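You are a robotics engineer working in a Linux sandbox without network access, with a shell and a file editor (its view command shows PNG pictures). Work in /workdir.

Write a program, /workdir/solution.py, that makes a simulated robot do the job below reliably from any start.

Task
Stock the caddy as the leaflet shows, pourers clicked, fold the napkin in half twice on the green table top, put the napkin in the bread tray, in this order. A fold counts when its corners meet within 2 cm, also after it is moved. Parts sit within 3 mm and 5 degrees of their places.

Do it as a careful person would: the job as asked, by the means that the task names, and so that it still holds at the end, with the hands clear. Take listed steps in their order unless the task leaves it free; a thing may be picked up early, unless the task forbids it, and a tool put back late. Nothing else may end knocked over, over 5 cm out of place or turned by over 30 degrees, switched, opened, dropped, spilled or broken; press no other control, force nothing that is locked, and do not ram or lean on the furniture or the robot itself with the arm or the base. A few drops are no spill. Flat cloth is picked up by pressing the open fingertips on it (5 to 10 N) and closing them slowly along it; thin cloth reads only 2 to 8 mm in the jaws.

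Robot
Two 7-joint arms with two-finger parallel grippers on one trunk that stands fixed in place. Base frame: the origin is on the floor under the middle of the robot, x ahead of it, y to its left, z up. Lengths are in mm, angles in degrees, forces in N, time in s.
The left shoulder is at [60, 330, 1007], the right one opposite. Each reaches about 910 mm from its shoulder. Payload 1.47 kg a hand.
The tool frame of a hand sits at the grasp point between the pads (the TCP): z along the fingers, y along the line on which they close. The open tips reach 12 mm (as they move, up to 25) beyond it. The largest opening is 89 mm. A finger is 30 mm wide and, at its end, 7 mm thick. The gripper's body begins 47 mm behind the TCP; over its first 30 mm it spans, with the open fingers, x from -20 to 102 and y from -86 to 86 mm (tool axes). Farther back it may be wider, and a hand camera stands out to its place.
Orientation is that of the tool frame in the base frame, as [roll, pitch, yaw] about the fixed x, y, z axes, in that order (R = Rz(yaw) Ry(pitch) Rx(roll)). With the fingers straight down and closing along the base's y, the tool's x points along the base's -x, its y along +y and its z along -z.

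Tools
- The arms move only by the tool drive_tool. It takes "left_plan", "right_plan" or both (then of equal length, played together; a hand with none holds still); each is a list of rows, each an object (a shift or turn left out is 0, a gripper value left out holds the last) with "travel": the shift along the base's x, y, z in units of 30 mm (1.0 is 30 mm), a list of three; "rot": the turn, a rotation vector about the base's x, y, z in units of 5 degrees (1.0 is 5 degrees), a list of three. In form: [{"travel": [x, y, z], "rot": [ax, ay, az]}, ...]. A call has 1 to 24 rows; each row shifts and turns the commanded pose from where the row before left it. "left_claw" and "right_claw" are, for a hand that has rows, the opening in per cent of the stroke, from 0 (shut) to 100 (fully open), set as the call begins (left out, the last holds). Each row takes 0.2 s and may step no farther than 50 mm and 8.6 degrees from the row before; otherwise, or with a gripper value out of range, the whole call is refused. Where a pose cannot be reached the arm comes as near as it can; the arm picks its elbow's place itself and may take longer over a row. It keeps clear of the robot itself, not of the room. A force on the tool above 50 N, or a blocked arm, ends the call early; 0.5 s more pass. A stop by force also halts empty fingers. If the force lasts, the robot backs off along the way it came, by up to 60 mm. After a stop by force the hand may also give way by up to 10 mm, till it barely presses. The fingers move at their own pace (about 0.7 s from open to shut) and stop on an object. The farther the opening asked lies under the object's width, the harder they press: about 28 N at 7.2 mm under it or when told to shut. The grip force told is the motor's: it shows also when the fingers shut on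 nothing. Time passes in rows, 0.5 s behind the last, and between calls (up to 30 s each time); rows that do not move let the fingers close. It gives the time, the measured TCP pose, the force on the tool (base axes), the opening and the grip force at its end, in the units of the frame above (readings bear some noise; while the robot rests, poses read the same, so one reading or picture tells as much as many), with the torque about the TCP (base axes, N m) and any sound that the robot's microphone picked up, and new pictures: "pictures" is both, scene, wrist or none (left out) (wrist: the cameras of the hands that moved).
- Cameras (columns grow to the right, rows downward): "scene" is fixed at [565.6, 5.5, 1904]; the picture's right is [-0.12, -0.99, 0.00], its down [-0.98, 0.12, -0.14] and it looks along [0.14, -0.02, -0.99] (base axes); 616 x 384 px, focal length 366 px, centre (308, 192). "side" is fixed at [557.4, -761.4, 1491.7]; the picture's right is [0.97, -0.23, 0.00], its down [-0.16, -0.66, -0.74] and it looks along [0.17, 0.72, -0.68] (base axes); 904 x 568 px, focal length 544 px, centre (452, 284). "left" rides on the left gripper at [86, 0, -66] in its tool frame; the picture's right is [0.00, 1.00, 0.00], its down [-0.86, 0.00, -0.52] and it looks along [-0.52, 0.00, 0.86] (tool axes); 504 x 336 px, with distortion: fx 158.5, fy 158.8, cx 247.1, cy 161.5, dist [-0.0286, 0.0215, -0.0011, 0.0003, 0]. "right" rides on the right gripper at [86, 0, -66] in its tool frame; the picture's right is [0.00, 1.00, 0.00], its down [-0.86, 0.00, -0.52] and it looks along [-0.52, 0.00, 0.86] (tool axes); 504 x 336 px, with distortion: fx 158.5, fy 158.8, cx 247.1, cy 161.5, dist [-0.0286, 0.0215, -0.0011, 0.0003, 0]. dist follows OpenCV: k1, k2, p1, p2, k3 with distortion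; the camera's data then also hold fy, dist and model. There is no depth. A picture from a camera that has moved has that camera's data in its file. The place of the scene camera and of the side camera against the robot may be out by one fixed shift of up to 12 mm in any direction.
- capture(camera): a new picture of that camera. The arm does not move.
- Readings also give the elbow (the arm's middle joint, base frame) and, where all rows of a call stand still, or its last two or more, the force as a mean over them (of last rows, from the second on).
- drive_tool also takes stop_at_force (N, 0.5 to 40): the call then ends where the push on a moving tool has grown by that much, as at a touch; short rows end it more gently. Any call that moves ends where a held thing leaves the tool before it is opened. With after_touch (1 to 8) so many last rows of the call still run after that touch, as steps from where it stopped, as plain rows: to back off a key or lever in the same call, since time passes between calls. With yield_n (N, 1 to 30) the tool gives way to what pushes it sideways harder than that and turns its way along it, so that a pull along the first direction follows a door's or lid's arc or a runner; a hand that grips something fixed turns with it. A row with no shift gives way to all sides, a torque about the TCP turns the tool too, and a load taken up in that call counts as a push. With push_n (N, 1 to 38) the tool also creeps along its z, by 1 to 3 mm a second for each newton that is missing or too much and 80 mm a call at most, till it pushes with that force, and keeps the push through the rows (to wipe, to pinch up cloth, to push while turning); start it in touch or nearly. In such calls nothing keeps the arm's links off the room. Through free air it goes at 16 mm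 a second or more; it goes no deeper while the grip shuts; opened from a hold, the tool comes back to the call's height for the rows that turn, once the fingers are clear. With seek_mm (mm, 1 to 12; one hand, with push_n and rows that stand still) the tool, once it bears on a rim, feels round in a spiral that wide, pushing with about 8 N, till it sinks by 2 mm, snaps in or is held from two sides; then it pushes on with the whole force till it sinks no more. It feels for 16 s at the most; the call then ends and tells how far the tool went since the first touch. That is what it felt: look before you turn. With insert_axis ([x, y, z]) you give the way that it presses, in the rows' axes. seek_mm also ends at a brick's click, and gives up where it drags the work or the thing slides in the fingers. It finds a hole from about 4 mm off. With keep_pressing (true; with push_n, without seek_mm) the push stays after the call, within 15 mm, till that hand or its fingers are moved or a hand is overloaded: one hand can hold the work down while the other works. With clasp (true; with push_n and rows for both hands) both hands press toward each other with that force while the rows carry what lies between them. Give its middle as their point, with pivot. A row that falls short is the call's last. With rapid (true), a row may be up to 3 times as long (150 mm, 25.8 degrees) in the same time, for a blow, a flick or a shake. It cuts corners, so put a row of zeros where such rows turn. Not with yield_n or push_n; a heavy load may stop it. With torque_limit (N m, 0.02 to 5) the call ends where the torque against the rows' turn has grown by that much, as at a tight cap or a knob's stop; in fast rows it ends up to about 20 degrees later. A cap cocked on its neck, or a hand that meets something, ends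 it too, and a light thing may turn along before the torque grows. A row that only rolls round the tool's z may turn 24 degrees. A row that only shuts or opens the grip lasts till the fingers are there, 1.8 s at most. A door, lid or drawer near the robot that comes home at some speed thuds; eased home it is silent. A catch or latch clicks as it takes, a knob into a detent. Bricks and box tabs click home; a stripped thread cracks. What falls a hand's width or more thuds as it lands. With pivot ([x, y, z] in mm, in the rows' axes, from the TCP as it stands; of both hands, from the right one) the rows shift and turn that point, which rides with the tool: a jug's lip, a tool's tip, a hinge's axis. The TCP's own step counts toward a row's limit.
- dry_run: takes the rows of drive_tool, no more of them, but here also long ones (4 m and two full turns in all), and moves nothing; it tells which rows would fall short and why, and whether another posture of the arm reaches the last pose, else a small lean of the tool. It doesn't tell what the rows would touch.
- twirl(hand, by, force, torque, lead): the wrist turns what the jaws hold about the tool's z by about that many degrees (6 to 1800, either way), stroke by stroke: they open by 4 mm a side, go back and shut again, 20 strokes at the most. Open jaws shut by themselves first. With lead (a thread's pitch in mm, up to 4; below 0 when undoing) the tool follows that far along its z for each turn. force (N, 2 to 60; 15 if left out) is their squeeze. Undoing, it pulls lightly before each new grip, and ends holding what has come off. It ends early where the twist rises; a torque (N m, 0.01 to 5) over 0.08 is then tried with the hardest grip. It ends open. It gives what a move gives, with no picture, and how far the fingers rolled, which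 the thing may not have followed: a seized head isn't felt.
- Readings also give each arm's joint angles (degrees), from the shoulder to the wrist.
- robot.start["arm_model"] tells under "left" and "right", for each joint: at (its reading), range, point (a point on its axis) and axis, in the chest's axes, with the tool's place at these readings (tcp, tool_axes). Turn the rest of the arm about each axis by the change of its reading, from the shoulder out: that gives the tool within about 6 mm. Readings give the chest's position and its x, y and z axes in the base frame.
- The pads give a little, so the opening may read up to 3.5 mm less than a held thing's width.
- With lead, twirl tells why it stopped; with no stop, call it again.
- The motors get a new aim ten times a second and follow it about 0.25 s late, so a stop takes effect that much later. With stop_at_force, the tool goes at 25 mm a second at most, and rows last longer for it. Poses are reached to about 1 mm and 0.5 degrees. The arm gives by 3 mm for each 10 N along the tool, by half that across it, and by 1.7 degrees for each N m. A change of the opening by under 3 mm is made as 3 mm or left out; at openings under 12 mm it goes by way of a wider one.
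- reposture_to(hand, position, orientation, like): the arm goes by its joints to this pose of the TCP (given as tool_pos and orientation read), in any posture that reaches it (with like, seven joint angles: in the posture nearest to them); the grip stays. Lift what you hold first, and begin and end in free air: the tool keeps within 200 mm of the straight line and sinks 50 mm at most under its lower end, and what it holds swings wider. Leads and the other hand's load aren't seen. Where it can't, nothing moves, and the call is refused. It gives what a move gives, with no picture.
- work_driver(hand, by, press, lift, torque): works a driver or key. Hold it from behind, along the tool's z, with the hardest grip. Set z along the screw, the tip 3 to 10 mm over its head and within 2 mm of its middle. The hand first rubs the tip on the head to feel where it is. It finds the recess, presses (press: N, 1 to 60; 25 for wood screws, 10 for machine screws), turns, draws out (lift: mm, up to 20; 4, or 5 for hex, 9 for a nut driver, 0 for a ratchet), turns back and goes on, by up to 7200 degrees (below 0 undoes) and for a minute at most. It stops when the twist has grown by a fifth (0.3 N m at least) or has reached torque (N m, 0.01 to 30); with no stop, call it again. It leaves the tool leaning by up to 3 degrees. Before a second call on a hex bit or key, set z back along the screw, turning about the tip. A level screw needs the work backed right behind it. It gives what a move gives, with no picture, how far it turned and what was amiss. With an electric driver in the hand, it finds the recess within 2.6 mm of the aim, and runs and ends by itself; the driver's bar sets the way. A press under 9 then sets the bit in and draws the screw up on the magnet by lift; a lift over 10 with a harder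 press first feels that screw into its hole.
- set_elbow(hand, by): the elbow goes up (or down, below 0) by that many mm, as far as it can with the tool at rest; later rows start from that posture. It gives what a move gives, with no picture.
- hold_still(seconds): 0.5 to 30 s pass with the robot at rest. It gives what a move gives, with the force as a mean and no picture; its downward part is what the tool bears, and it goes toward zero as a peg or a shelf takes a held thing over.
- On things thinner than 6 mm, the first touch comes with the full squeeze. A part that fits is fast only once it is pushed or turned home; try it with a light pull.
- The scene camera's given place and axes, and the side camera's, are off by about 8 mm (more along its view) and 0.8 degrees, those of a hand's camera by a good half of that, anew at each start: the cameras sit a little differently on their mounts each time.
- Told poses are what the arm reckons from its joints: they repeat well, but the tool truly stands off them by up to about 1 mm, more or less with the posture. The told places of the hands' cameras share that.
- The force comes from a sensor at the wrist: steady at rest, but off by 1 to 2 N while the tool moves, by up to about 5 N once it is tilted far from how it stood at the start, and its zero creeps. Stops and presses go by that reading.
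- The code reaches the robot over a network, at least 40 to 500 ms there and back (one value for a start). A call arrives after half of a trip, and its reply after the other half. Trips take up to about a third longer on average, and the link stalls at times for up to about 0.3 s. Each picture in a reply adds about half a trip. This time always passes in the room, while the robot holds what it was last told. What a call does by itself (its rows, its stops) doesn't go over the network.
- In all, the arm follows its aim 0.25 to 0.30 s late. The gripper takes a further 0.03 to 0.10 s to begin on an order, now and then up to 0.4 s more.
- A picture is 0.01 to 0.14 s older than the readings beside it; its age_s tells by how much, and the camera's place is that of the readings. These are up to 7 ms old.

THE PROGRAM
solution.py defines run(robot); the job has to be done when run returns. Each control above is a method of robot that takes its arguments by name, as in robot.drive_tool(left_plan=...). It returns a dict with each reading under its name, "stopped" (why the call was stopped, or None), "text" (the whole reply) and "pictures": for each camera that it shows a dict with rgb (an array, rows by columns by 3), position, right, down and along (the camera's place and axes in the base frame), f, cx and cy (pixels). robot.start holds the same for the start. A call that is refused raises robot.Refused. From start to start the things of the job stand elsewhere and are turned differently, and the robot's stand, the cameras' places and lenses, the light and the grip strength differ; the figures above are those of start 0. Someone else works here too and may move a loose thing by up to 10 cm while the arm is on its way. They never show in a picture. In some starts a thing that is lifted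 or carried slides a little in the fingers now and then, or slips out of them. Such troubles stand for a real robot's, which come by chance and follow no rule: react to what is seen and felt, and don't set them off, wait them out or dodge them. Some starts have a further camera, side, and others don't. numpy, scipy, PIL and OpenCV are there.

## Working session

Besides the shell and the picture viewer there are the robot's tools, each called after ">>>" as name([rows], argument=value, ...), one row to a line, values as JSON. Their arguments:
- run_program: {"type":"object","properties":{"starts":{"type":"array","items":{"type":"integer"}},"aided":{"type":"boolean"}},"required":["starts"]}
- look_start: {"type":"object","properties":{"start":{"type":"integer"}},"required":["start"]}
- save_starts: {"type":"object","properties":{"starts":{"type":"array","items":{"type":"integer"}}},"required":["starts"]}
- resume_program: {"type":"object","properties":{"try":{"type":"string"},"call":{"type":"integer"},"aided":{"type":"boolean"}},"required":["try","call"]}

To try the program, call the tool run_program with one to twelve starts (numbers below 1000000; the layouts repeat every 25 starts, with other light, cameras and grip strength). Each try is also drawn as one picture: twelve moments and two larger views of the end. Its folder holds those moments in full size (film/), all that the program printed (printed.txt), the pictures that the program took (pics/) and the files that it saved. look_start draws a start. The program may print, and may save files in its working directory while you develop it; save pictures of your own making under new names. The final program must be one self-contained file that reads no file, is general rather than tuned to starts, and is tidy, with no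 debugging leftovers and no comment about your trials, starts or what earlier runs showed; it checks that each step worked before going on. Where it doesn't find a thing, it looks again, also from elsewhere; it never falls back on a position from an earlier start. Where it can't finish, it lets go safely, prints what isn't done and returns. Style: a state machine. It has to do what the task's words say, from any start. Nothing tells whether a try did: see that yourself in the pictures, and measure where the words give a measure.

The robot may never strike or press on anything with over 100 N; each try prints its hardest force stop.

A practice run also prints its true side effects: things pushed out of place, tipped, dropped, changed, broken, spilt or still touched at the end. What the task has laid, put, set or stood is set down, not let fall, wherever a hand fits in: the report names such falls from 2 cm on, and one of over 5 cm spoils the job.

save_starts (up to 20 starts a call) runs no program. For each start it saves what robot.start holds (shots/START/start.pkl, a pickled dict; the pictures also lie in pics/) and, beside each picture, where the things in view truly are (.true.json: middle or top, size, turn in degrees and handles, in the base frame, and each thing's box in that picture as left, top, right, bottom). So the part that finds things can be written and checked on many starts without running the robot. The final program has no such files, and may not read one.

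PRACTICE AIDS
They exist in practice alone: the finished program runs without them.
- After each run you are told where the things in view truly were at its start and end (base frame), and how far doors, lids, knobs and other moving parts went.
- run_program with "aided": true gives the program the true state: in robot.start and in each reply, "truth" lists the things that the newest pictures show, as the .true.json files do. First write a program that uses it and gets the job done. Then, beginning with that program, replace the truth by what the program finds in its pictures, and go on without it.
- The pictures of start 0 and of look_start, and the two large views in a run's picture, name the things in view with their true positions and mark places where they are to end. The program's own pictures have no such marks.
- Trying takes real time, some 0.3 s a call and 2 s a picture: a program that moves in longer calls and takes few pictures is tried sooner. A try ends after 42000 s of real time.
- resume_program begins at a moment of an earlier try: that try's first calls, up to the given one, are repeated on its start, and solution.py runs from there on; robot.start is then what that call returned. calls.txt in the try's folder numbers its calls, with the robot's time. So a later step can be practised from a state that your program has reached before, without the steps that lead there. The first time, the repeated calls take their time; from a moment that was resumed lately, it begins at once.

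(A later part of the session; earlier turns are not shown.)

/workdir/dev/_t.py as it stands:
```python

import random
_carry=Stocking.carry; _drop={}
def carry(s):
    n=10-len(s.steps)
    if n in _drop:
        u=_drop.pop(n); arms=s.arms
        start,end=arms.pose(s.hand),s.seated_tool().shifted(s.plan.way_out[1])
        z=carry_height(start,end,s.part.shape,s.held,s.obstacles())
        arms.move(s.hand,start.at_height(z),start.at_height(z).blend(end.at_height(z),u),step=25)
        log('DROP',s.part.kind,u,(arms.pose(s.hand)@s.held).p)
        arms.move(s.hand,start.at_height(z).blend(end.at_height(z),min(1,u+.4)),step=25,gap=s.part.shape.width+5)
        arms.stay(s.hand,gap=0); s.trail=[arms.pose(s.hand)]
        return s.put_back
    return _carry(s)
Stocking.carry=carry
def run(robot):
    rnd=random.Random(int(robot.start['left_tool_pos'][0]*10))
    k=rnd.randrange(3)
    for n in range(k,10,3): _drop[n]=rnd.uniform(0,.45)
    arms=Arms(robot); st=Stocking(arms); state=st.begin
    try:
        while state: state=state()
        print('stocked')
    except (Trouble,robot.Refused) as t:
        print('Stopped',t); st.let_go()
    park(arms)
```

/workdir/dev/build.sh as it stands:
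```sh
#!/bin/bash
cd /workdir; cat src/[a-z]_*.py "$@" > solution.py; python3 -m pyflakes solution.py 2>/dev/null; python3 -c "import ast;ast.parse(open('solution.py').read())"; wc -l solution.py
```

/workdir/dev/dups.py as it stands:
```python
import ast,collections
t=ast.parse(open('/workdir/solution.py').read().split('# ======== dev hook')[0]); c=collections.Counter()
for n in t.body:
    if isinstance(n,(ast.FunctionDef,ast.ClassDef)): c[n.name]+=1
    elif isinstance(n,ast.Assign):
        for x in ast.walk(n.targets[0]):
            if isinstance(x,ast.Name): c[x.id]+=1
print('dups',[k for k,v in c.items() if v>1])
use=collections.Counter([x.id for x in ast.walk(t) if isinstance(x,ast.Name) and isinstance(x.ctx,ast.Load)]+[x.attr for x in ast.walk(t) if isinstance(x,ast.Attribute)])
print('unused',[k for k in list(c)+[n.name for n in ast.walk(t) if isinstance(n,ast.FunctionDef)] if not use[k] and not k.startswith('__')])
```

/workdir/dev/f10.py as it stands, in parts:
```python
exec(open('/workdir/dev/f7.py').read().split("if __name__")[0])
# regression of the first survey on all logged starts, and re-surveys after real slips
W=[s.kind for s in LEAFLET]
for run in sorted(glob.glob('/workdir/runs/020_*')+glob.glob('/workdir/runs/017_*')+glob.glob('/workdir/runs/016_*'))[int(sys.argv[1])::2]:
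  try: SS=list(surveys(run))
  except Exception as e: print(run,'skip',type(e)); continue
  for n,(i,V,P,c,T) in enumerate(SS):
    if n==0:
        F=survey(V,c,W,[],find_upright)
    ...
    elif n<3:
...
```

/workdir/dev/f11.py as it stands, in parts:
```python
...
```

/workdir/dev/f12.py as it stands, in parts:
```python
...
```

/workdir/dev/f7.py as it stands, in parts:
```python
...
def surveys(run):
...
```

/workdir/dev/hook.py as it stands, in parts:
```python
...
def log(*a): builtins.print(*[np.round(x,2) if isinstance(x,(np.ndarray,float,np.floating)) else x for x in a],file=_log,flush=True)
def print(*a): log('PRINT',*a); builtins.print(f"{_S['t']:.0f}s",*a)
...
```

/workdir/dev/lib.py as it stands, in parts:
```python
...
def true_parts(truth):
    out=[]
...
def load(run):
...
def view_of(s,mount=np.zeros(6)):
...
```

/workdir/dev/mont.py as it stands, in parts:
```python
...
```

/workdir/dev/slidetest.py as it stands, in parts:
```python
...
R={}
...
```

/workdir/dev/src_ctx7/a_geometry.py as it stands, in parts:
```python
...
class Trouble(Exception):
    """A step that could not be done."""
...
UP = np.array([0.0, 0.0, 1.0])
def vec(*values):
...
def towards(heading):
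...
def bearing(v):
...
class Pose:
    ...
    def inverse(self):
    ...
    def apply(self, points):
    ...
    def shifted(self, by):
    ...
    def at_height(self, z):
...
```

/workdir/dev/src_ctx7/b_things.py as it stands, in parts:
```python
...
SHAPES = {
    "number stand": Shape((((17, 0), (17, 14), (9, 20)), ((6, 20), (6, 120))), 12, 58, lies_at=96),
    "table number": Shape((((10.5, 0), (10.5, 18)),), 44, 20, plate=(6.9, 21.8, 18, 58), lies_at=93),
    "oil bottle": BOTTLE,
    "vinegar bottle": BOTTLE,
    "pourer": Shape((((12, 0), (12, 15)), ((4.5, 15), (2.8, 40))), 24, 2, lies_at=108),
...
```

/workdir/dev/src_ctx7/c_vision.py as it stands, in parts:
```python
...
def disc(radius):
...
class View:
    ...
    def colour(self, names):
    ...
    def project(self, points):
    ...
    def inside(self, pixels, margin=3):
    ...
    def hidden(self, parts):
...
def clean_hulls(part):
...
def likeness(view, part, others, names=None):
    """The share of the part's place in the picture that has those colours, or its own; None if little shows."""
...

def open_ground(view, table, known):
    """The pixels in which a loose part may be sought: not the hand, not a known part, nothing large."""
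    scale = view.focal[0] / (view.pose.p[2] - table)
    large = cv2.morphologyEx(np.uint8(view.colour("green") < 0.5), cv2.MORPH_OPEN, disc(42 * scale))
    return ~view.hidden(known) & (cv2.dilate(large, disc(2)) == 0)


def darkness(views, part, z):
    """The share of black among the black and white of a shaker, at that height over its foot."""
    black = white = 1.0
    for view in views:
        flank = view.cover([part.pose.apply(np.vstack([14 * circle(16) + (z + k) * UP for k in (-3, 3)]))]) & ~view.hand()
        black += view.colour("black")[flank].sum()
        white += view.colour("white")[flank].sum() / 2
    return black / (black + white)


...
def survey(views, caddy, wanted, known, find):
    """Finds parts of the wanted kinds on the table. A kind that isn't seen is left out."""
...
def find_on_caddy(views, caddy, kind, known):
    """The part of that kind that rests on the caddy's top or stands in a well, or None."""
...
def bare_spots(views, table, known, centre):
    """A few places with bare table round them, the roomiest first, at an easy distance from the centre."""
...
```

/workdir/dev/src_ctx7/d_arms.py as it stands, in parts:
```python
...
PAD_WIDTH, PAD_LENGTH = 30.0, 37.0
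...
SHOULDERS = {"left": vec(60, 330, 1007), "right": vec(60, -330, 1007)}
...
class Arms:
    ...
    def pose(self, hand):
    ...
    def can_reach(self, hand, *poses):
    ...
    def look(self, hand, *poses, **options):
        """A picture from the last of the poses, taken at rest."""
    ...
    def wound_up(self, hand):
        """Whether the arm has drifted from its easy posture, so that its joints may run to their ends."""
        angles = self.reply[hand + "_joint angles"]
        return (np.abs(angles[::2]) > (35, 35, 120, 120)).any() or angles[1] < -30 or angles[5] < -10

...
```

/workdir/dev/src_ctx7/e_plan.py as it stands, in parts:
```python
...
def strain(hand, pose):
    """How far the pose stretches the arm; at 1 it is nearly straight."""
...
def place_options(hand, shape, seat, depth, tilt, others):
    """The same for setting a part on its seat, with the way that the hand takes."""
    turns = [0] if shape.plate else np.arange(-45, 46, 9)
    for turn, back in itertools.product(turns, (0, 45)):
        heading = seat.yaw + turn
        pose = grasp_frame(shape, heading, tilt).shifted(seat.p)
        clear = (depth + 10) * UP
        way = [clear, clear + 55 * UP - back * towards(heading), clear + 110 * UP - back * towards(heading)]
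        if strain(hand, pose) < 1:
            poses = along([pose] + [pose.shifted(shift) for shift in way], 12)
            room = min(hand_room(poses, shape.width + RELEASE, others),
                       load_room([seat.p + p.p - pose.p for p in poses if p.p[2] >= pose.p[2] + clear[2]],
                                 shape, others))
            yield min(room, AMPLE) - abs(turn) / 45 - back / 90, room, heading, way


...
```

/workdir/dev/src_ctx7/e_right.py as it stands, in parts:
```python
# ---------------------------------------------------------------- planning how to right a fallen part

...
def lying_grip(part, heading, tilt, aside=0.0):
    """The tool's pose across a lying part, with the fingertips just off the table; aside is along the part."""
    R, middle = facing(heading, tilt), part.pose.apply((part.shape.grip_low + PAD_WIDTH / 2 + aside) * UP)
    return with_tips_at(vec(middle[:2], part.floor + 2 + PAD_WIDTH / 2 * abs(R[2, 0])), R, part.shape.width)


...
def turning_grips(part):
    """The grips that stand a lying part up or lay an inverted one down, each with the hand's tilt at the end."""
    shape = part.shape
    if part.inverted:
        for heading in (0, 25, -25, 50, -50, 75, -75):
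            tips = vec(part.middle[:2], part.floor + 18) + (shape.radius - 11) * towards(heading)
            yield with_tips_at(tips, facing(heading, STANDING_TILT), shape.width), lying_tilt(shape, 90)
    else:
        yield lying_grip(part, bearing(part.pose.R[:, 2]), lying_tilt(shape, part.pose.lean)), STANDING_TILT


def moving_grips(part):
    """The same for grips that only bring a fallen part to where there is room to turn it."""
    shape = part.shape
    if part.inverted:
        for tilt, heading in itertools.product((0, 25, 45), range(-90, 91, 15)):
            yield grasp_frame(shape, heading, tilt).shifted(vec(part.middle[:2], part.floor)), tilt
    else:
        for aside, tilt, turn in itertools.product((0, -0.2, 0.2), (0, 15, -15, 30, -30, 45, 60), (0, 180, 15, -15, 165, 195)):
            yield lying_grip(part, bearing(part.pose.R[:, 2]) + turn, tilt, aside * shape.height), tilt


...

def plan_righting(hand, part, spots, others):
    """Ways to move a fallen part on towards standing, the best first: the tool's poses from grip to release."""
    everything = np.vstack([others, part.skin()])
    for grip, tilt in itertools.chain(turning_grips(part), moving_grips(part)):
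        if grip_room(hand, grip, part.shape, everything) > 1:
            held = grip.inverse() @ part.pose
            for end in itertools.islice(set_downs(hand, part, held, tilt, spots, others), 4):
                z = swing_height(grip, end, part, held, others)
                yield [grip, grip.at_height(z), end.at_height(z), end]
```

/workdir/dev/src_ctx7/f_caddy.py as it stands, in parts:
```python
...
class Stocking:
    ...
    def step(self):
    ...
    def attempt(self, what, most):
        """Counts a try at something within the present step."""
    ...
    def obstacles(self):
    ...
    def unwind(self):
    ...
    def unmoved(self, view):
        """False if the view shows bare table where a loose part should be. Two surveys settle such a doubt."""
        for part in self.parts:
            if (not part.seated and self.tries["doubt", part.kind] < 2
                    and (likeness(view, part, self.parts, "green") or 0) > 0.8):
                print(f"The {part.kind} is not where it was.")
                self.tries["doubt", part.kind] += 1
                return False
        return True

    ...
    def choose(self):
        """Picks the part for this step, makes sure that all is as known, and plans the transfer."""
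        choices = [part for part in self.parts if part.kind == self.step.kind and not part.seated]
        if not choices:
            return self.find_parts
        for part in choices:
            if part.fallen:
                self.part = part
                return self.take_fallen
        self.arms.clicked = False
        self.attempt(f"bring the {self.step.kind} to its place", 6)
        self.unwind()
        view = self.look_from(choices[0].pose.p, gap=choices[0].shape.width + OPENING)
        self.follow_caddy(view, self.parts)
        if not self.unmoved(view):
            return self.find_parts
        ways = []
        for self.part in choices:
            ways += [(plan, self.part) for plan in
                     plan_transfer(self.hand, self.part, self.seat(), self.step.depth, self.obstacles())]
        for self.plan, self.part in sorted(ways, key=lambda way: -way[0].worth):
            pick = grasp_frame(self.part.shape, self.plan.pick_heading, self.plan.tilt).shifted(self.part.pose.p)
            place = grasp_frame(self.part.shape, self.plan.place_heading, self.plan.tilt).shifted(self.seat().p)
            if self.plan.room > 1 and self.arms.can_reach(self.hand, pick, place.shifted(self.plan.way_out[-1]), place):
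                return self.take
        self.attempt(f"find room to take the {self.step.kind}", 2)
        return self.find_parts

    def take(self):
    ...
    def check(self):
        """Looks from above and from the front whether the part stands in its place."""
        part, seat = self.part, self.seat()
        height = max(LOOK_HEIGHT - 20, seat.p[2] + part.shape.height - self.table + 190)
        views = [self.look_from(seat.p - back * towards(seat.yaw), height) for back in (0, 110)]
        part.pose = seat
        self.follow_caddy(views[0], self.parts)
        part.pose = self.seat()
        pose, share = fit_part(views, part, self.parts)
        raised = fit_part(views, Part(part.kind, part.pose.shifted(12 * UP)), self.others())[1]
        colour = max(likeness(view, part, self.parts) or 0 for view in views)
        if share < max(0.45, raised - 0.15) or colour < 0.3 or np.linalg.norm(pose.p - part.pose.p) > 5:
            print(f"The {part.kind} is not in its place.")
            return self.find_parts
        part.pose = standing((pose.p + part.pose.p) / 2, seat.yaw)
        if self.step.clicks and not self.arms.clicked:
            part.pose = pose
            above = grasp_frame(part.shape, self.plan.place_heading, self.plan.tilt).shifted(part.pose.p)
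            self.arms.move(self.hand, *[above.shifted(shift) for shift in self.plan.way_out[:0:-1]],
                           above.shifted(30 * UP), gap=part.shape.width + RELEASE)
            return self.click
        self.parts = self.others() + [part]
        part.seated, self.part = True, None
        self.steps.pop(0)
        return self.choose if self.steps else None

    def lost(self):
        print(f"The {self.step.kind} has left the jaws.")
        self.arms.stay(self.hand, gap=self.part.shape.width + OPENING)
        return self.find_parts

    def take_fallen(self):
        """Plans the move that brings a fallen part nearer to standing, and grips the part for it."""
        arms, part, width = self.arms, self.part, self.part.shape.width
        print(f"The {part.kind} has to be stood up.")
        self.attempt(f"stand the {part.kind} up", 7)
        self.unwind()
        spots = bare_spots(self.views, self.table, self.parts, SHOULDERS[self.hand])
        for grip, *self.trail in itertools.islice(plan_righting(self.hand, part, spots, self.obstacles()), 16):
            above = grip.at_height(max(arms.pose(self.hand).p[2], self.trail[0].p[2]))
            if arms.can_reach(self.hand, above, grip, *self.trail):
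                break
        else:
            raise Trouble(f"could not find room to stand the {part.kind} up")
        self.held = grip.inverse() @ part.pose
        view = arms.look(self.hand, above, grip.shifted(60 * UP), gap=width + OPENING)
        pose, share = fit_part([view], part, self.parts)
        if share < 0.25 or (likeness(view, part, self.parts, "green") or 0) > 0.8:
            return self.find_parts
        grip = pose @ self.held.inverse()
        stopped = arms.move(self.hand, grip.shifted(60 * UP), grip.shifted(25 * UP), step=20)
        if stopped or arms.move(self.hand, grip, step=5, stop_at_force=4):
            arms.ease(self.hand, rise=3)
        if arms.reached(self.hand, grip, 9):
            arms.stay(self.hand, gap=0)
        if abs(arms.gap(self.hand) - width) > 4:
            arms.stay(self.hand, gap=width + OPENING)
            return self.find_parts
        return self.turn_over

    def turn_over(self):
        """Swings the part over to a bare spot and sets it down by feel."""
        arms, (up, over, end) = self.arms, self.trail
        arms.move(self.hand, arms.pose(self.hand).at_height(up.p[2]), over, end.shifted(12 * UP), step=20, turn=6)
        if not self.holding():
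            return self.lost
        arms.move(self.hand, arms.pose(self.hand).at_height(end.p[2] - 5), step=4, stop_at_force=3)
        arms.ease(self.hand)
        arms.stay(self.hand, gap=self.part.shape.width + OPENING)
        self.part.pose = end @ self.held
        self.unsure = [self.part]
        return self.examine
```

```bash
cd /workdir; cp -r src dev/src_ctx7; python3 dev/f12.py; grep -n "not where it was" -B12 runs/026_start58/log.txt | cut -c1-220 | head -80
```

```text
number stand room min 10.0 strain max 0.939 tilts [32 32 32 32 32 32 32 32 32 32 32 32 32] back 0
table number room min 2.3 strain max 1.035 tilts [25 32 32 25 32 32 32 32 32 32 32 32 32] back 0
oil bottle room min 8.9 strain max 0.949 tilts [32 32 32 32 32 32 32 32 32 32 32 32 32] back 13
vinegar bottle room min 8.9 strain max 0.896 tilts [32 32 32 32 32 32 32 32 32 32 32 32 32] back 13
pourer room min 7.6 strain max 0.954 tilts [40 40 40 40 40 40 40 40 40 40 40 40 40] back 0
pourer room min 7.4 strain max 1.036 tilts [40 40 32 32 25 40 40 40 40 40 32 40 40] back 0
toothpick pot room min 5.6 strain max 0.785 tilts [40 40 40 40 40 40 40 40 40 40 40 40 40] back 0
toothpick cover room min 6.6 strain max 0.785 tilts [40 40 40 40 40 40 40 40 40 40 40 40 40] back 0
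salt shaker room min 6.2 strain max 0.812 tilts [40 40 40 40 40 40 40 40 40 40 40 40 40] back 0
pepper shaker room min 6.2 strain max 0.762 tilts [40 40 40 40 40 40 40 40 40 40 40 40 40] back 0
535-  #358 shot 95 right
536-  #359 468.1 r 4  [562.1, -395.4, 957.4] F [-0.3, -0.2, 0.0] gap 88.9  
537-  #360 shot 96 right
538-    CLOSE toothpick pot was [ 711.73 -394.6   766.35] 0 now [ 711.82 -394.47  766.35] 0 0 true ([712.0, -395.0, 768.0], 0, -119.0)
539-Stocking.choose toothpick pot
540-  #361 470.1 r 4  [672.7, -393.9, 957.8] F [-0.6, 0.1, 0.0] gap 42.3  
541-  #362 shot 97 right
542-    caddy [ 809.1  -223.54  760.85] -0.01 163 178
543-Stocking.take toothpick pot Plan(room=np.float64(5.577263186033649), worth=np.float64(7.743929852700316), tilt=40, pick_heading=np.float64(-5.64827360807189), place_heading=np.float64(-9.011225792029752), way_out=[ar
544-  #364 473.2 r 6  [707.7, -394.0, 831.9] F [-0.4, 0.0, 0.2] gap 42.3  
545-  #365 shot 98 right
546-    fit toothpick pot [ 712.02 -395.01  738.85] moved [ 0.2  -0.54  0.  ] yaw -0.0 share 1.0 err [ 0.02 -0.01 -1.65] tilt 0 yaw -29.0
547:PRINT The pepper shaker is not where it was.
--
566-  #380 shot 105 right
567-    CLOSE toothpick pot was [ 711.74 -394.63  766.35] 0 now [ 711.91 -394.36  766.35] 0 0 true ([712.0, -395.0, 768.0], 0, -119.0)
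568-Stocking.choose toothpick pot
569-  #381 492.2 r 3  [561.1, -393.6, 1080.2] F [-0.1, -0.2, -0.1] gap 88.9  
570-  #382 496.1 r 0  [480.1, -330.2, 1080.0] F [-0.1, 0.2, -0.1] gap 88.9  
571-  #383 498.1 r 7  [671.8, -394.5, 958.2] F [-0.2, 0.0, 0.2] gap 42.0  
572-  #384 shot 106 right
573-    caddy [ 809.07 -223.85  760.85] 0.03 151 178
574-Stocking.take toothpick pot Plan(room=np.float64(5.577263186033649), worth=np.float64(7.743929852700316), tilt=40, pick_heading=np.float64(-5.638505080918032), place_heading=np.float64(-8.970866555893199), way_out=[a
575-  #386 501.1 r 6  [708.3, -393.7, 832.2] F [-0.3, -0.1, 0.2] gap 42.0  
576-  #387 shot 107 right
577-    fit toothpick pot [ 712.16 -394.7   738.85] moved [ 0.25 -0.34  0.  ] yaw -0.0 share 1.0 err [ 0.16  0.3  -1.65] tilt 0 yaw -29.0
578:PRINT The pepper shaker is not where it was.
```

```bash
cd /workdir; cat > dev/f13.py <<'E'
exec(open('/workdir/dev/lib.py').read())
import re
run=sys.argv[1]; i=int(sys.argv[2])
S=pickle.load(open(f'/workdir/runs/{run}/explore.pkl','rb')); L=open(f'/workdir/runs/{run}/log.txt').read()
c=re.findall(r'calibrate \[(.*?)\] \[(.*?)\] (\S+)',L)[0]
mount=np.array(c[0].split(),float)
v=view_of(S[i],mount)
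T={}
for j in range(i-8,i+1):
    for t in S[j][2]['truth']:
        if t['name'] in SHAPES and 'centre' in t: T[t['name'],tuple(t['centre'])]=t
P=true_parts(T.values())
for p in P:
    print(p.kind,p.pose.p,likeness(v,p,P,'green'),v.project(p.middle))
im=np.ascontiguousarray(S[i][2]['pictures']['right']['rgb'])
im=cv2.resize(im,None,fx=2,fy=2)
for p in P:
    if 'pepper' in p.kind:
        for h in clean_hulls(p): cv2.polylines(im,[cv2.convexHull(np.int32(2*v.project(p.pose.apply(h))))],True,(255,0,0),1)
cv2.imwrite('/workdir/view/a.png',im[...,::-1])
E
python3 dev/f13.py 026_start58 98; grep -n "survey" runs/026_start58/log.txt | cut -c1-400; grep -n "not where" -B3 runs/026_start66/log.txt | cut -c1-200
```

```text
oil bottle [ 837. -165.  748.] 2.0603977e-05 [-43.    84.35]
number stand [ 837. -224.  748.] 0.0028532967 [26.02 75.87]
vinegar bottle [ 838. -284.  748.] 0.016962938 [113.38  79.68]
salt shaker [610. -98. 740.] None [-276.09  468.21]
toothpick pot [ 712. -395.  740.] 0.0061750268 [244.39 203.22]
pepper shaker [ 635. -217.  740.] 0.9323451 [ 44.97 317.82]
toothpick cover [ 558. -262.  740.] None [107.19 402.35]
table number [ 837. -225.  850.] None [-853.86 -327.78]
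pourer [ 838. -284.  838.] 0.034265723 [-2.41 -8.28]
pourer [ 837. -165.  838.] None [-776.45 -146.17]
42:    survey ('oil bottle', [700.0, -127.0], 0, 1.4) ('vinegar bottle', [693.0, -296.0], 0, 1.3) ('toothpick pot', [704.0, -414.0], 0, 1.2) ('table number', [595.0, -331.0], 0, 1.5) ('salt shaker', [609.0, -97.0], 0, 1.5) ('pepper shaker', [633.0, -217.0], 0, 2.1) ('number stand', [705.0, -208.0], 0, 1.7) ('toothpick cover', [556.0, -261.0], 0, 2.0) ('pourer', [625.0, -157.0], 0, 2.3) ('pourer', 
87:    survey ('number stand', [657.0, -261.0], 96, 3.0)
297:    survey ('vinegar bottle', [644.0, -261.0], 90, 3.9)
532:    survey ('toothpick pot', [712.0, -395.0], 0, 0.5)
561:    survey ('toothpick pot', [712.0, -395.0], 0, 0.4)
593:    survey ('toothpick pot', [712.0, -394.0], 0, 0.6)
779:    survey ('pepper shaker', [667.0, -232.0], 0, 0.7)
693-  #452 692.1 r 7  [633.9, -313.5, 809.8] F [-0.2, -0.1, 0.3] gap 48.3  
694-  #453 shot 124 right
695-    fit toothpick cover [ 637.16 -313.61  739.04] moved [-0.34 -0.6   0.  ] yaw -0.0 share 0.98 err [ 1.16  0.39 -0.46] tilt 0 yaw -16.0
696:PRINT The pepper shaker is not where it was.
--
723-  #473 722.6 r 7  [631.8, -313.2, 810.6] F [0.3, -0.4, 0.1] gap 48.3  
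724-  #474 shot 133 right
725-    fit toothpick cover [ 637.17 -314.31  739.04] moved [ 1.73 -0.36  0.  ] yaw -0.0 share 0.94 err [ 1.17 -0.31 -0.46] tilt 0 yaw -16.0
726:PRINT The pepper shaker is not where it was.
```

View /workdir/view/a.png

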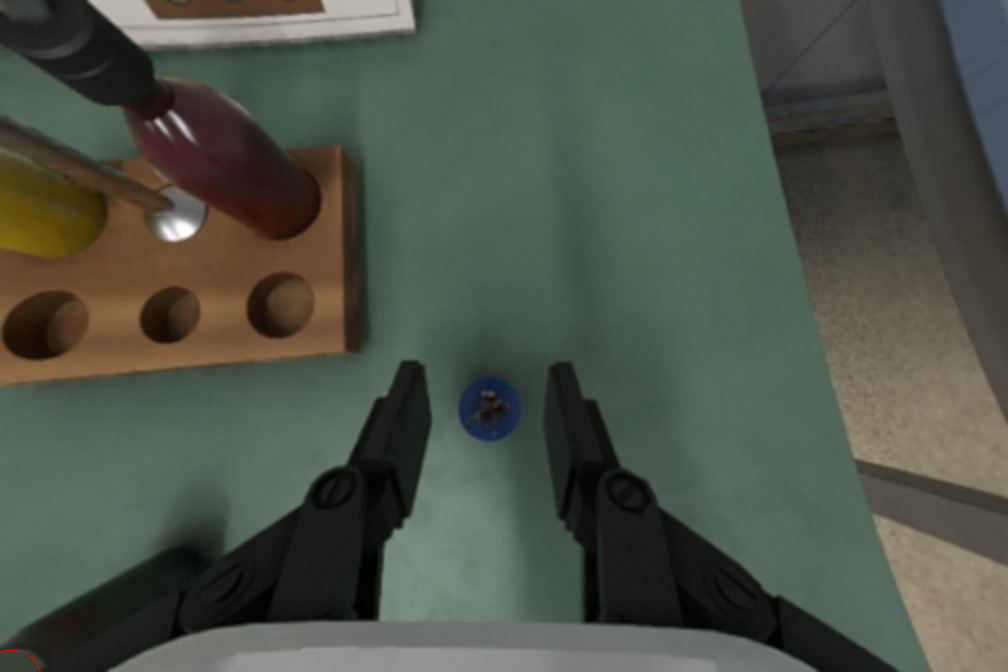

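```bash
cd /workdir; python3 - <<'E'
import re
p='src/e_plan.py'; s=open(p).read()
s=s.replace("""        way = [clear, clear + 55 * UP - back * towards(heading), clear + 110 * UP - back * towards(heading)]
        if strain(hand, pose) < 1:
""","""        way = [clear, clear + 55 * UP - back * towards(heading), clear + 110 * UP - 45 * towards(heading)]
        if strain(hand, pose) < 1 and max(strain(hand, pose.shifted(shift)) for shift in way) < 1.015:
""")
open(p,'w').write(s)
p='src/d_arms.py'; s=open(p).read()
s=s.replace("or angles[1] < -30 or angles[5] < -10","or angles[1] < -30 or angles[3] < 30 or angles[5] < -10")
open(p,'w').write(s)
p='src/f_caddy.py'; s=open(p).read()
s=s.replace("""            if (not part.seated and self.tries["doubt", part.kind] < 2
""","""            if (not part.seated and self.tries["doubt", part.kind] < 2 and view.inside(view.project(part.top), 30)
""")
open(p,'w').write(s)
E
python3 dev/f12.py; grep -n "Stocking.check table number" -A14 runs/026_start62/log.txt | cut -c1-200
```

```text
number stand room min 10.0 strain max 0.917 tilts [32 32 32 32 32 32 32 32 32 32 32 32 32] back 0
table number room min 2.3 strain max 1.002 tilts [25 32 32 25 32 32 32 32 32 32 32 32 32] back 0
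oil bottle room min 8.9 strain max 0.949 tilts [32 32 32 32 32 32 32 32 32 32 32 32 32] back 13
vinegar bottle room min 8.9 strain max 0.896 tilts [32 32 32 32 32 32 32 32 32 32 32 32 32] back 13
pourer room min 7.6 strain max 0.931 tilts [40 40 40 40 40 40 40 40 40 40 40 40 40] back 0
pourer room min 7.4 strain max 1.007 tilts [40 40 32 32 25 40 40 40 40 40 32 40 40] back 0
toothpick pot room min 5.6 strain max 0.771 tilts [40 40 40 40 40 40 40 40 40 40 40 40 40] back 0
toothpick cover room min 6.6 strain max 0.766 tilts [40 40 40 40 40 40 40 40 40 40 40 40 40] back 0
salt shaker room min 6.2 strain max 0.798 tilts [40 40 40 40 40 40 40 40 40 40 40 40 40] back 0
pepper shaker room min 6.2 strain max 0.748 tilts [40 40 40 40 40 40 40 40 40 40 40 40 40] back 0
138:Stocking.check table number
139-  #94 128.9 r 1  [784.5, -620.4, 995.4] F [0.2, 0.1, -0.3] gap 88.8  
140-  #95 132.4 r 10  [800.1, -226.6, 997.9] F [-0.2, -0.3, -0.4] gap 88.8  
141-  #96 shot 31 right
142-  #97 134.8 r 4  [689.9, -224.9, 998.3] F [0.0, 0.0, -0.2] gap 88.8  
143-  #98 shot 32 right
144-    caddy [ 811.02 -225.59  761.83] 0.09 276 276
145-    fit table number [ 839.85 -227.48  849.83] moved [ 0.84 -1.73  0.  ] yaw -1.55 share 0.53 err [-360.15  280.52  868.83] tilt 93 yaw 162.0
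146-    fit table number [ 839.02 -228.92  861.83] moved [ 0.01 -3.17 -0.  ] yaw -4.62 share 0.4 err [-360.98  279.08  880.83] tilt 93 yaw 162.0
147-Stocking.choose oil bottle
148-  #99 136.5 r 3  [667.8, -158.3, 958.3] F [0.1, -0.1, -0.1] gap 56.8  
149-  #100 shot 33 right
150-    caddy [ 811.49 -225.83  761.83] 0.12 248 271
151-Stocking.take oil bottle Plan(room=np.float64(8.915213582763558), worth=np.float64(10.515213582763558), tilt=32, pick_heading=np.float64(14.878392165633155), place_heading=np.float64(-17.878394035
152-  #102 139.3 r 5  [706.6, -157.4, 877.5] F [0.2, -0.3, -0.5] gap 56.8  
```

```bash
cd /workdir; python3 - <<'E'
p='src/e_right.py'; s=open(p).read()
s=s.replace("planning how to right a fallen part","planning how to right a fallen part or free a hemmed-in one")
s=s.replace("""    else:
        yield lying_grip(part, bearing(part.pose.R[:, 2]), lying_tilt""","""    elif part.fallen:
        yield lying_grip(part, bearing(part.pose.R[:, 2]), lying_tilt""")
s=s.replace('''    """The same for grips that only bring a fallen part to where there is room to turn it."""
    shape = part.shape
    if part.inverted:
        for tilt, heading in itertools.product((0, 25, 45), range(-90, 91, 15)):
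''','''    """The same for grips that only bring a part to where there is more room."""
    shape = part.shape
    if part.inverted or not part.fallen:
        for tilt, heading in itertools.product((0, 25, 45), [part.pose.yaw] if shape.plate else range(-90, 91, 15)):
''')
s=s.replace('''def plan_righting(hand, part, spots, others):
    """Ways to move a fallen part on towards standing, the best first: the tool's poses from grip to release."""''','''def plan_moves_aside(hand, part, spots, others):
    """Ways to move a part on towards standing free, the best first: the tool's poses from grip to release."""''')
s=s.replace("part.floor + 2 + PAD_WIDTH","part.floor + 3 + PAD_WIDTH")
open(p,'w').write(s)
p='src/f_caddy.py'; s=open(p).read()
s=s.replace("""        self.attempt(f"find room to take the {self.step.kind}", 2)
        return self.find_parts
""","""        self.tries["no room", len(self.steps)] += 1
        return self.find_parts if self.tries["no room", len(self.steps)] == 1 else self.take_aside
""")
s=s.replace("return self.take_fallen","return self.take_aside")
a=s.index("    def take_fallen(self):"); b=s.index("        self.held = grip.inverse() @ part.pose\n        view = arms.look(self.hand, above")
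s=s[:a]+'''    def ways_aside(self, part):
        """The ways within reach to move that part to a bare spot or, failing those, one of its loose neighbours."""
        spots = bare_spots(self.views, self.table, self.parts, SHOULDERS[self.hand])
        loose = sorted((other for other in self.parts if not other.seated), key=lambda other: math.dist(other.middle, part.middle))
        for self.part in loose[:3]:
            for grip, *trail in itertools.islice(plan_moves_aside(self.hand, self.part, spots, self.obstacles()), 16):
                above = grip.at_height(max(self.arms.pose(self.hand).p[2], trail[0].p[2]))
                if self.arms.can_reach(self.hand, above, grip, *trail):
                    yield above, grip, *trail

    def take_aside(self):
        """Grips a fallen or hemmed-in part, for the move that brings it nearer to standing free."""
        self.attempt(f"get the {self.step.kind} to stand free", 7)
        self.unwind()
        way = next(self.ways_aside(self.part), None)
        if way is None:
            raise Trouble(f"could not find room to take the {self.step.kind}")
        above, grip, *self.trail = way
        arms, part, width = self.arms, self.part, self.part.shape.width
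        print(f"The {part.kind} has to be {'stood up' if part.fallen else 'moved aside'}.")
'''+s[b:]
s=s.replace("return self.turn_over","return self.set_aside").replace("def turn_over","def set_aside")
s=s.replace("""        print(f"The {self.step.kind} has left the jaws.")
""","""        print(f"The {self.part.kind} has left the jaws.")
        self.tries["lost", self.part.kind] += 1
""")
s=s.replace("""        if share < max(0.45, raised - 0.15) or colour""","""        least = 0.6 if part.shape.plate and self.tries["lost", part.kind] else 0.45
        if share < max(least, raised - 0.15) or colour""")
open(p,'w').write(s)
E
sed -i 's/plan_righting/plan_moves_aside/' dev/f9.py
for r in 64 66 60 56; do echo == $r; grep -n "DROP\|PRINT\|survey\|CLOSE\|find_parts" -A0 runs/026_start$r/log.txt | grep -v '^--' | cut -c1-170 | tail -14; done
```

```text
== 64
294:Stocking.find_parts oil bottle
308:    survey
325:    survey
336:PRINT The oil bottle is not in its place.
337:Stocking.find_parts oil bottle
351:    survey
368:    survey
379:PRINT The oil bottle is not in its place.
380:Stocking.find_parts oil bottle
394:    survey
411:    survey
422:PRINT The oil bottle is not in its place.
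423:Stocking.find_parts oil bottle
424:PRINT Stopped could not find the oil bottle
== 66
993:Stocking.find_parts pepper shaker
1007:    survey
1024:    survey
1035:PRINT The pepper shaker is not in its place.
1036:Stocking.find_parts pepper shaker
1050:    survey
1067:    survey
1078:PRINT The pepper shaker is not in its place.
1079:Stocking.find_parts pepper shaker
1093:    survey
1110:    survey
1121:PRINT The pepper shaker is not in its place.
1122:Stocking.find_parts pepper shaker
1123:PRINT Stopped could not find the pepper shaker
== 60
173:    survey
190:    survey
201:PRINT The number stand is not in its place.
202:Stocking.find_parts number stand
216:    survey
233:    survey ('pepper shaker', [630.0, -203.0], 0, 4.2)
240:    CLOSE pepper shaker was [ 630.17 -203.37  771.96] 0 now [ 628.36 -203.56  771.96] 0 0 true ([626.0, -204.0, 772.0], 0, -115.0)
249:PRINT The number stand is not in its place.
250:Stocking.find_parts number stand
264:    survey
281:    survey
292:PRINT The number stand is not in its place.
293:Stocking.find_parts number stand
294:PRINT Stopped could not find the number stand
== 56
74:Stocking.find_parts number stand
87:    survey ('number stand', [654.0, -269.0], 96, 2.1)
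93:    CLOSE number stand was [ 654.08 -268.75  750.96] 96 now [ 654.57 -270.39  750.96] 96 180 true ([656.0, -268.0, 752.0], 96, 83.0)
96:PRINT The number stand has to be stood up.
120:    CLOSE number stand was [ 590.   -516.    750.96] 96 now [ 586.88 -515.97  750.96] 96 97 true ([584.0, -518.0, 752.0], 96, 5.0)
123:PRINT The number stand has to be stood up.
142:    CLOSE number stand was [ 650.   -522.    799.81] 4 now [ 646.3  -518.63  798.72] 0 0 true ([646.0, -519.0, 800.0], 0, -97.0)
299:DROP vinegar bottle 0.19 [ 704.22 -302.04  825.72]
304:PRINT The vinegar bottle has left the jaws.
306:Stocking.find_parts vinegar bottle
319:    survey ('vinegar bottle', [729.0, -373.0], 90, 0.5)
325:    CLOSE vinegar bottle was [ 728.62 -373.37  761.22] 90 now [ 729.03 -372.83  761.22] 90 -75 true ([729.0, -373.0, 762.0], 90, -165.0)
328:PRINT The vinegar bottle has to be stood up.
347:PRINT Stopped could not find room to stand the vinegar bottle up
```

```bash
cd /workdir; cat > dev/f14.py <<'E'
exec(open('/workdir/dev/f7.py').read().split("if __name__")[0])
ims=[]
for run,kind in (('026_start64','oil bottle'),('026_start66','pepper shaker'),('026_start60','number stand')):
    L=list(surveys('/workdir/runs/'+run)); i,V,P,c,T=L[-2]
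    me=[t for t in T if t['name']==kind]; print(run,me and (me[0]['centre'],me[0]['tilt'],me[0]['yaw']))
    K=[p for p in P if p.kind!=kind]
    F=survey(V,c,[kind],K,find_any_way); print([(f.middle,f.pose.lean) for f in F], (lambda q:q and (q.middle,q.pose.lean))(find_on_caddy(V,c,kind,K)))
    for v in (V[0],V[4],V[3]):
        g=open_ground(v,c.p[2]-22,K); im=np.clip(v.tone*np.array([75,110,85]),0,255); im[~g]*=0.6; ims.append(np.uint8(im))
cv2.imwrite('/workdir/view/a.png',np.vstack([np.hstack(ims[k:k+3]) for k in (0,3,6)])[...,::-1])
E
python3 dev/f14.py
```

```text
026_start64 ([644.0, -48.0, 762.0], 91, 92.0)
[] None
026_start66 ([652.0, -42.0, 758.0], 90, 96.0)
[] None
026_start60 ([732.0, -297.0, 752.0], 96, 136.0)
[] None
```

View /workdir/view/a.png

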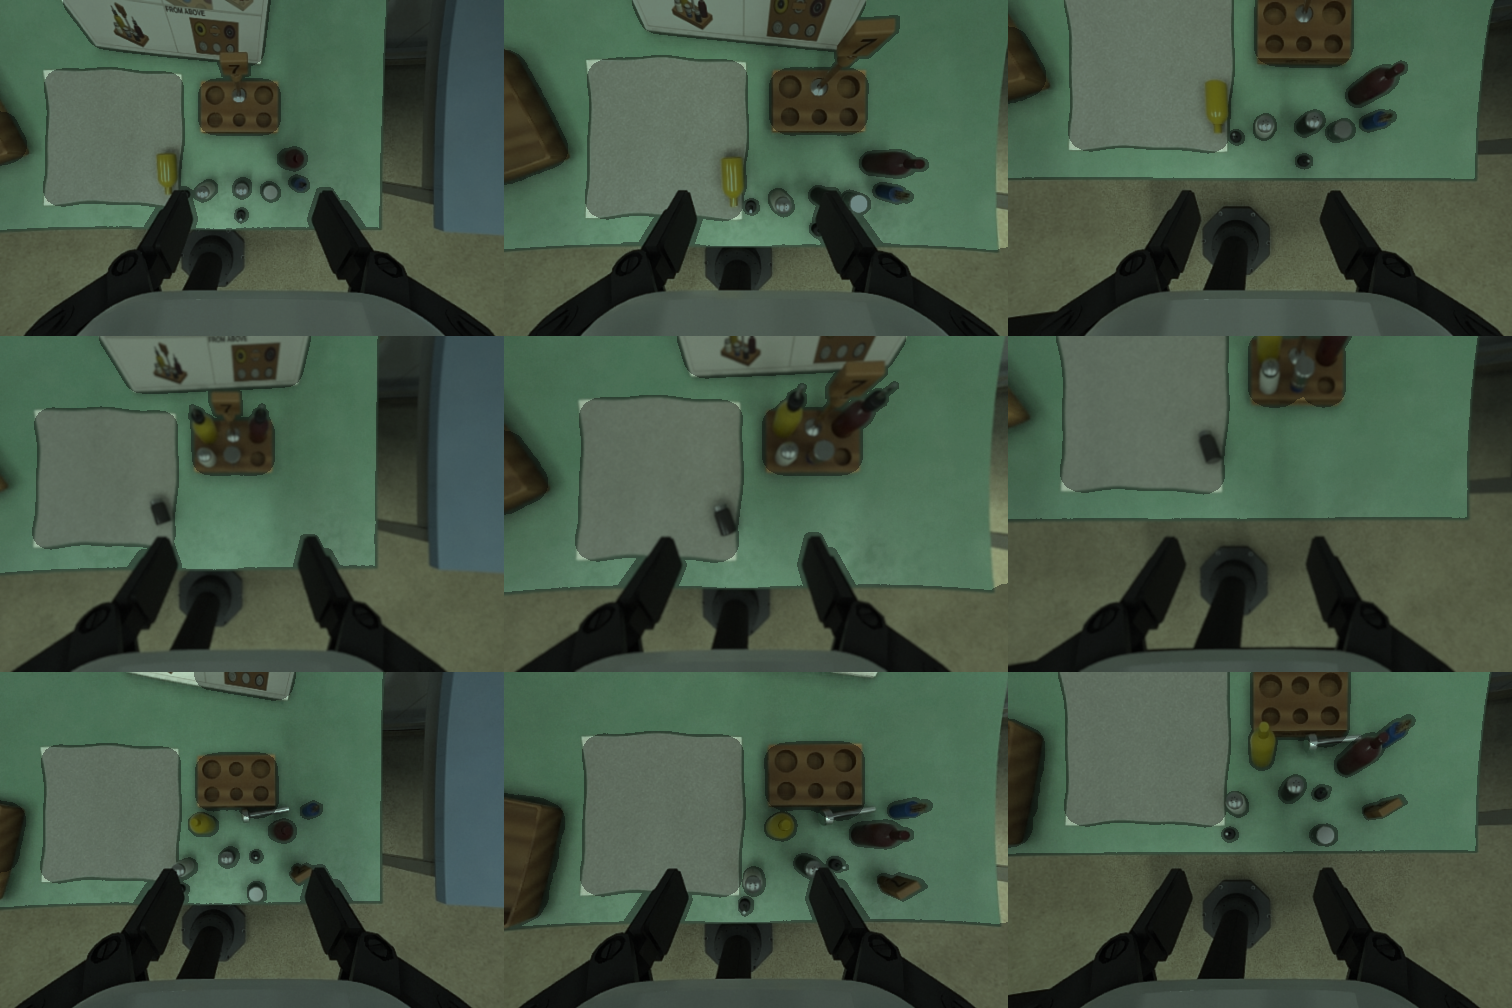

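```bash
cd /workdir; python3 - <<'E'
p='src/c_vision.py'; s=open(p).read()
a=s.index("def open_ground"); b=s.index("def darkness")
s=s[:a]+'''def open_ground(view, table, known):
    """The pixels in which a loose part may be sought: not the hand, not a known part, nothing large.

    What has rolled onto the napkin and isn't white is left in.
    """
    kernel = disc(42 * view.focal[0] / (view.pose.p[2] - table))
    white = view.colour("white") > 0.5
    large = cv2.morphologyEx(np.uint8(view.colour("green") < 0.5), cv2.MORPH_OPEN, kernel)
    napkin = cv2.dilate(cv2.morphologyEx(np.uint8(white), cv2.MORPH_OPEN, kernel), kernel)
    large &= white | (napkin == 0)
    return ~view.hidden(known) & (cv2.dilate(large, disc(2)) == 0)


'''+s[b:]
open(p,'w').write(s)
E
python3 dev/f14.py
```

```text
026_start64 ([644.0, -48.0, 762.0], 91, 92.0)
[(array([643.56, -45.35, 761.87]), 89.99999999999999)] None
026_start66 ([652.0, -42.0, 758.0], 90, 96.0)
[(array([653.92, -42.23, 757.04]), 89.99999999999999)] None
026_start60 ([732.0, -297.0, 752.0], 96, 136.0)
[] None
```

View /workdir/view/a.png

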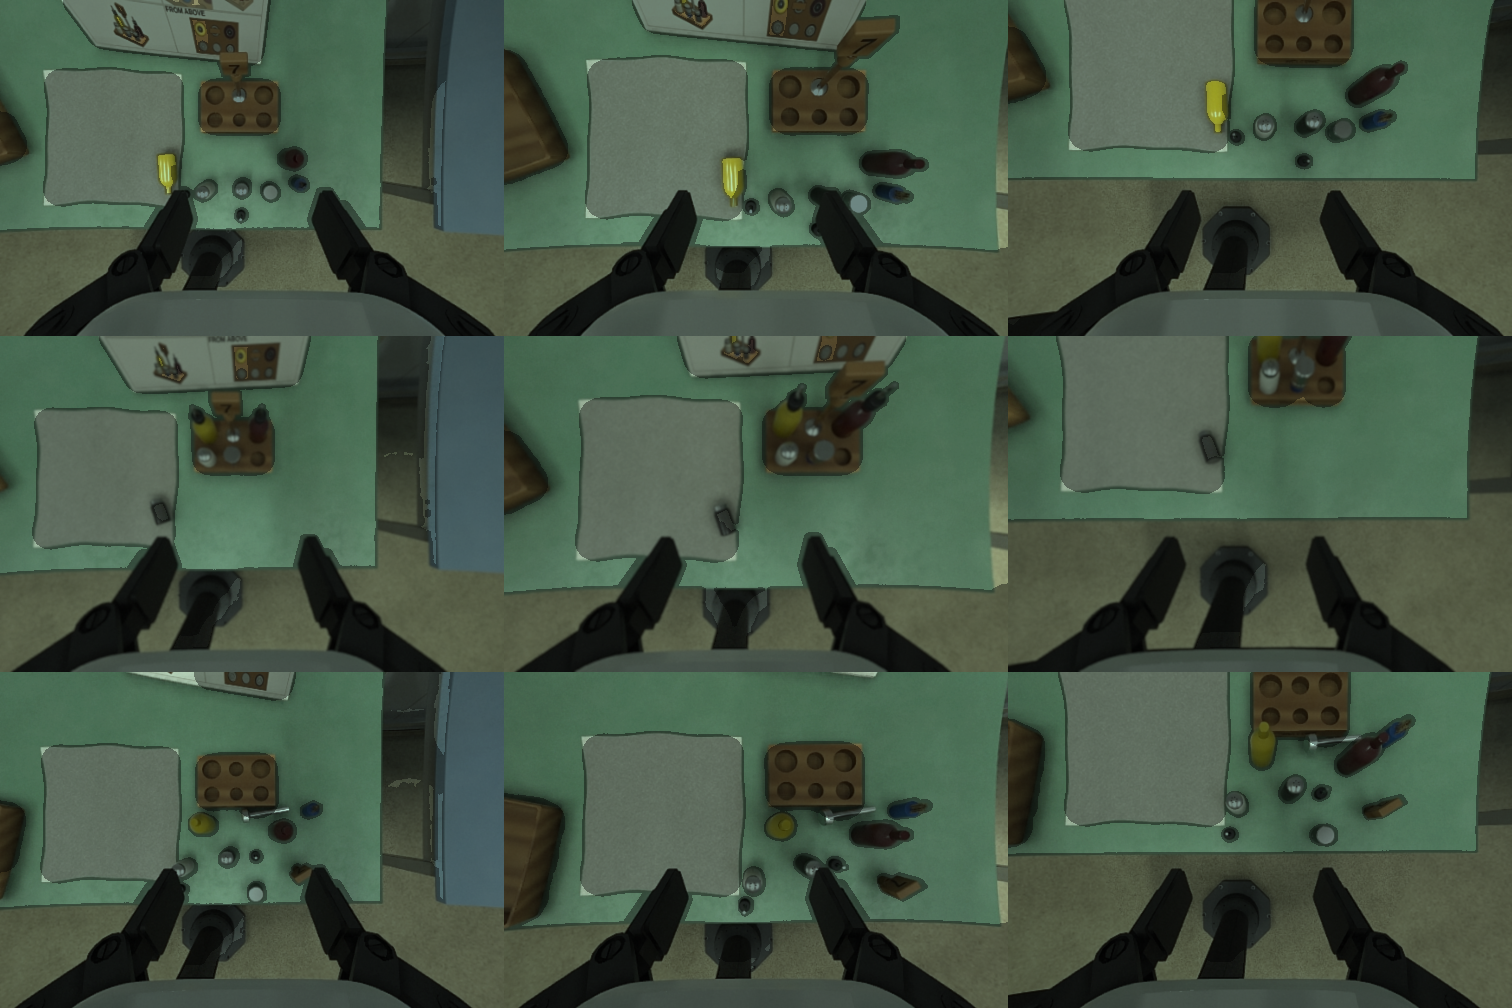

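```bash
cd /workdir; python3 - <<'E'
p='src/c_vision.py'; s=open(p).read()
a=s.index("def open_ground"); b=s.index("def darkness")
s=s[:a]+'''def open_ground(view, table, known):
    """The pixels in which a loose part may be sought: not the hand, not a known part, nothing large.

    What has rolled onto the napkin and isn't white is left in.
    """
    kernel = disc(42 * view.focal[0] / (view.pose.p[2] - table))
    green, white = view.colour("green") > 0.5, view.colour("white") > 0.5
    top = np.zeros(green.shape, np.uint8)
    bare = cv2.findNonZero(cv2.morphologyEx(np.uint8(green), cv2.MORPH_OPEN, disc(6)))
    if bare is not None:
        cv2.fillConvexPoly(top, cv2.convexHull(bare), 1)
    napkin = cv2.dilate(cv2.morphologyEx(top & white, cv2.MORPH_OPEN, kernel), kernel) & top
    large = cv2.morphologyEx(np.uint8(~green), cv2.MORPH_OPEN, kernel) & (white | (napkin == 0))
    return ~view.hidden(known) & (cv2.dilate(large, disc(2)) == 0)


'''+s[b:]
open(p,'w').write(s)
E
python3 dev/f14.py; (python3 dev/f10.py 0 > /tmp/a0 2>&1 & python3 dev/f10.py 1 > /tmp/a1 2>&1; wait); cat /tmp/a0 /tmp/a1 | cut -c1-150
```

```text
026_start64 ([644.0, -48.0, 762.0], 91, 92.0)
[(array([643.56, -45.35, 761.87]), 89.99999999999999)] None
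026_start66 ([652.0, -42.0, 758.0], 90, 96.0)
[(array([653.92, -42.23, 757.04]), 89.99999999999999)] None
026_start60 ([732.0, -297.0, 752.0], 96, 136.0)
[] None
016_start25 10 10 worst 2.8 kept 10
016_start27 10 10 worst 3.3 kept 10
016_start31 10 10 worst 2.0 kept 10
016_start35 10 10 worst 2.7 kept 10
016_start39 10 10 worst 2.5 kept 10
016_start48 10 10 worst 1.9 kept 9
017_start50 10 10 worst 3.2 kept 10
/workdir/runs/017_start52 skip <class 'KeyError'>
017_start54 10 10 worst 2.4 kept 10
017_start56 10 10 worst 1.7 kept 10
017_start58 10 10 worst 2.4 kept 10
017_start60 10 10 worst 3.3 kept 10
020_start75 10 10 worst 3.3 kept 10
020_start77 10 10 worst 1.4 kept 9
020_start79 10 10 worst 3.8 kept 9
020_start81 10 10 worst 1.9 kept 10
020_start83 10 10 worst 3.9 kept 10
020_start85 10 10 worst 2.7 kept 10
016_start26 10 10 worst 2.2 kept 10
016_start30 10 10 worst 1.7 kept 10
016_start33 10 10 worst 2.0 kept 10
016_start38 10 10 worst 2.7 kept 10
016_start42 10 10 worst 1.7 kept 10
016_start70 10 10 worst 2.6 kept 10
/workdir/runs/017_start51 skip <class 'KeyError'>
017_start53 10 10 worst 2.5 kept 10
/workdir/runs/017_start55 skip <class 'IndexError'>
017_start57 10 10 worst 3.6 kept 10
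017_start59 10 10 worst 3.0 kept 10
017_start62 10 10 worst 1.9 kept 10
020_start76 10 10 worst 2.0 kept 9
020_start78 10 10 worst 1.6 kept 9
020_start80 10 10 worst 1.1 kept 10
020_start82 10 10 worst 2.4 kept 10
020_start84 10 10 worst 3.2 kept 9
020_start86 10 10 worst 3.0 kept 9
```

```bash
cd /workdir
cat >> dev/f11.py <<'E'
spots=[vec(600,-480,740),vec(650,-520,740)]
for w in itertools.islice(plan_moves_aside('right',p,spots,others),3): print([np.round(q.p) for q in w], w[0].yaw, w[0].lean)
E
python3 dev/f11.py | tail -4; python3 dev/dups.py; dev/build.sh dev/_t.py dev/hook.py
```

```text
[(np.float64(-0.3), 25), (np.float64(-1.8), 32), (np.float64(-1.8), 40), (np.float64(-1.7), 48)]
[array([ 664., -115.,  767.]), array([ 664., -115.,  842.]), array([ 600., -480.,  842.]), array([ 600., -480.,  767.])] -59.99999999999999 180.0
[array([ 664., -115.,  767.]), array([ 664., -115.,  842.]), array([ 600., -480.,  842.]), array([ 600., -480.,  767.])] -59.99999999999999 180.0
[array([ 664., -115.,  767.]), array([ 664., -115.,  842.]), array([ 600., -480.,  842.]), array([ 600., -480.,  767.])] -59.99999999999999 180.0
dups ['Stocking', 'run']
unused []
2107 solution.py
```

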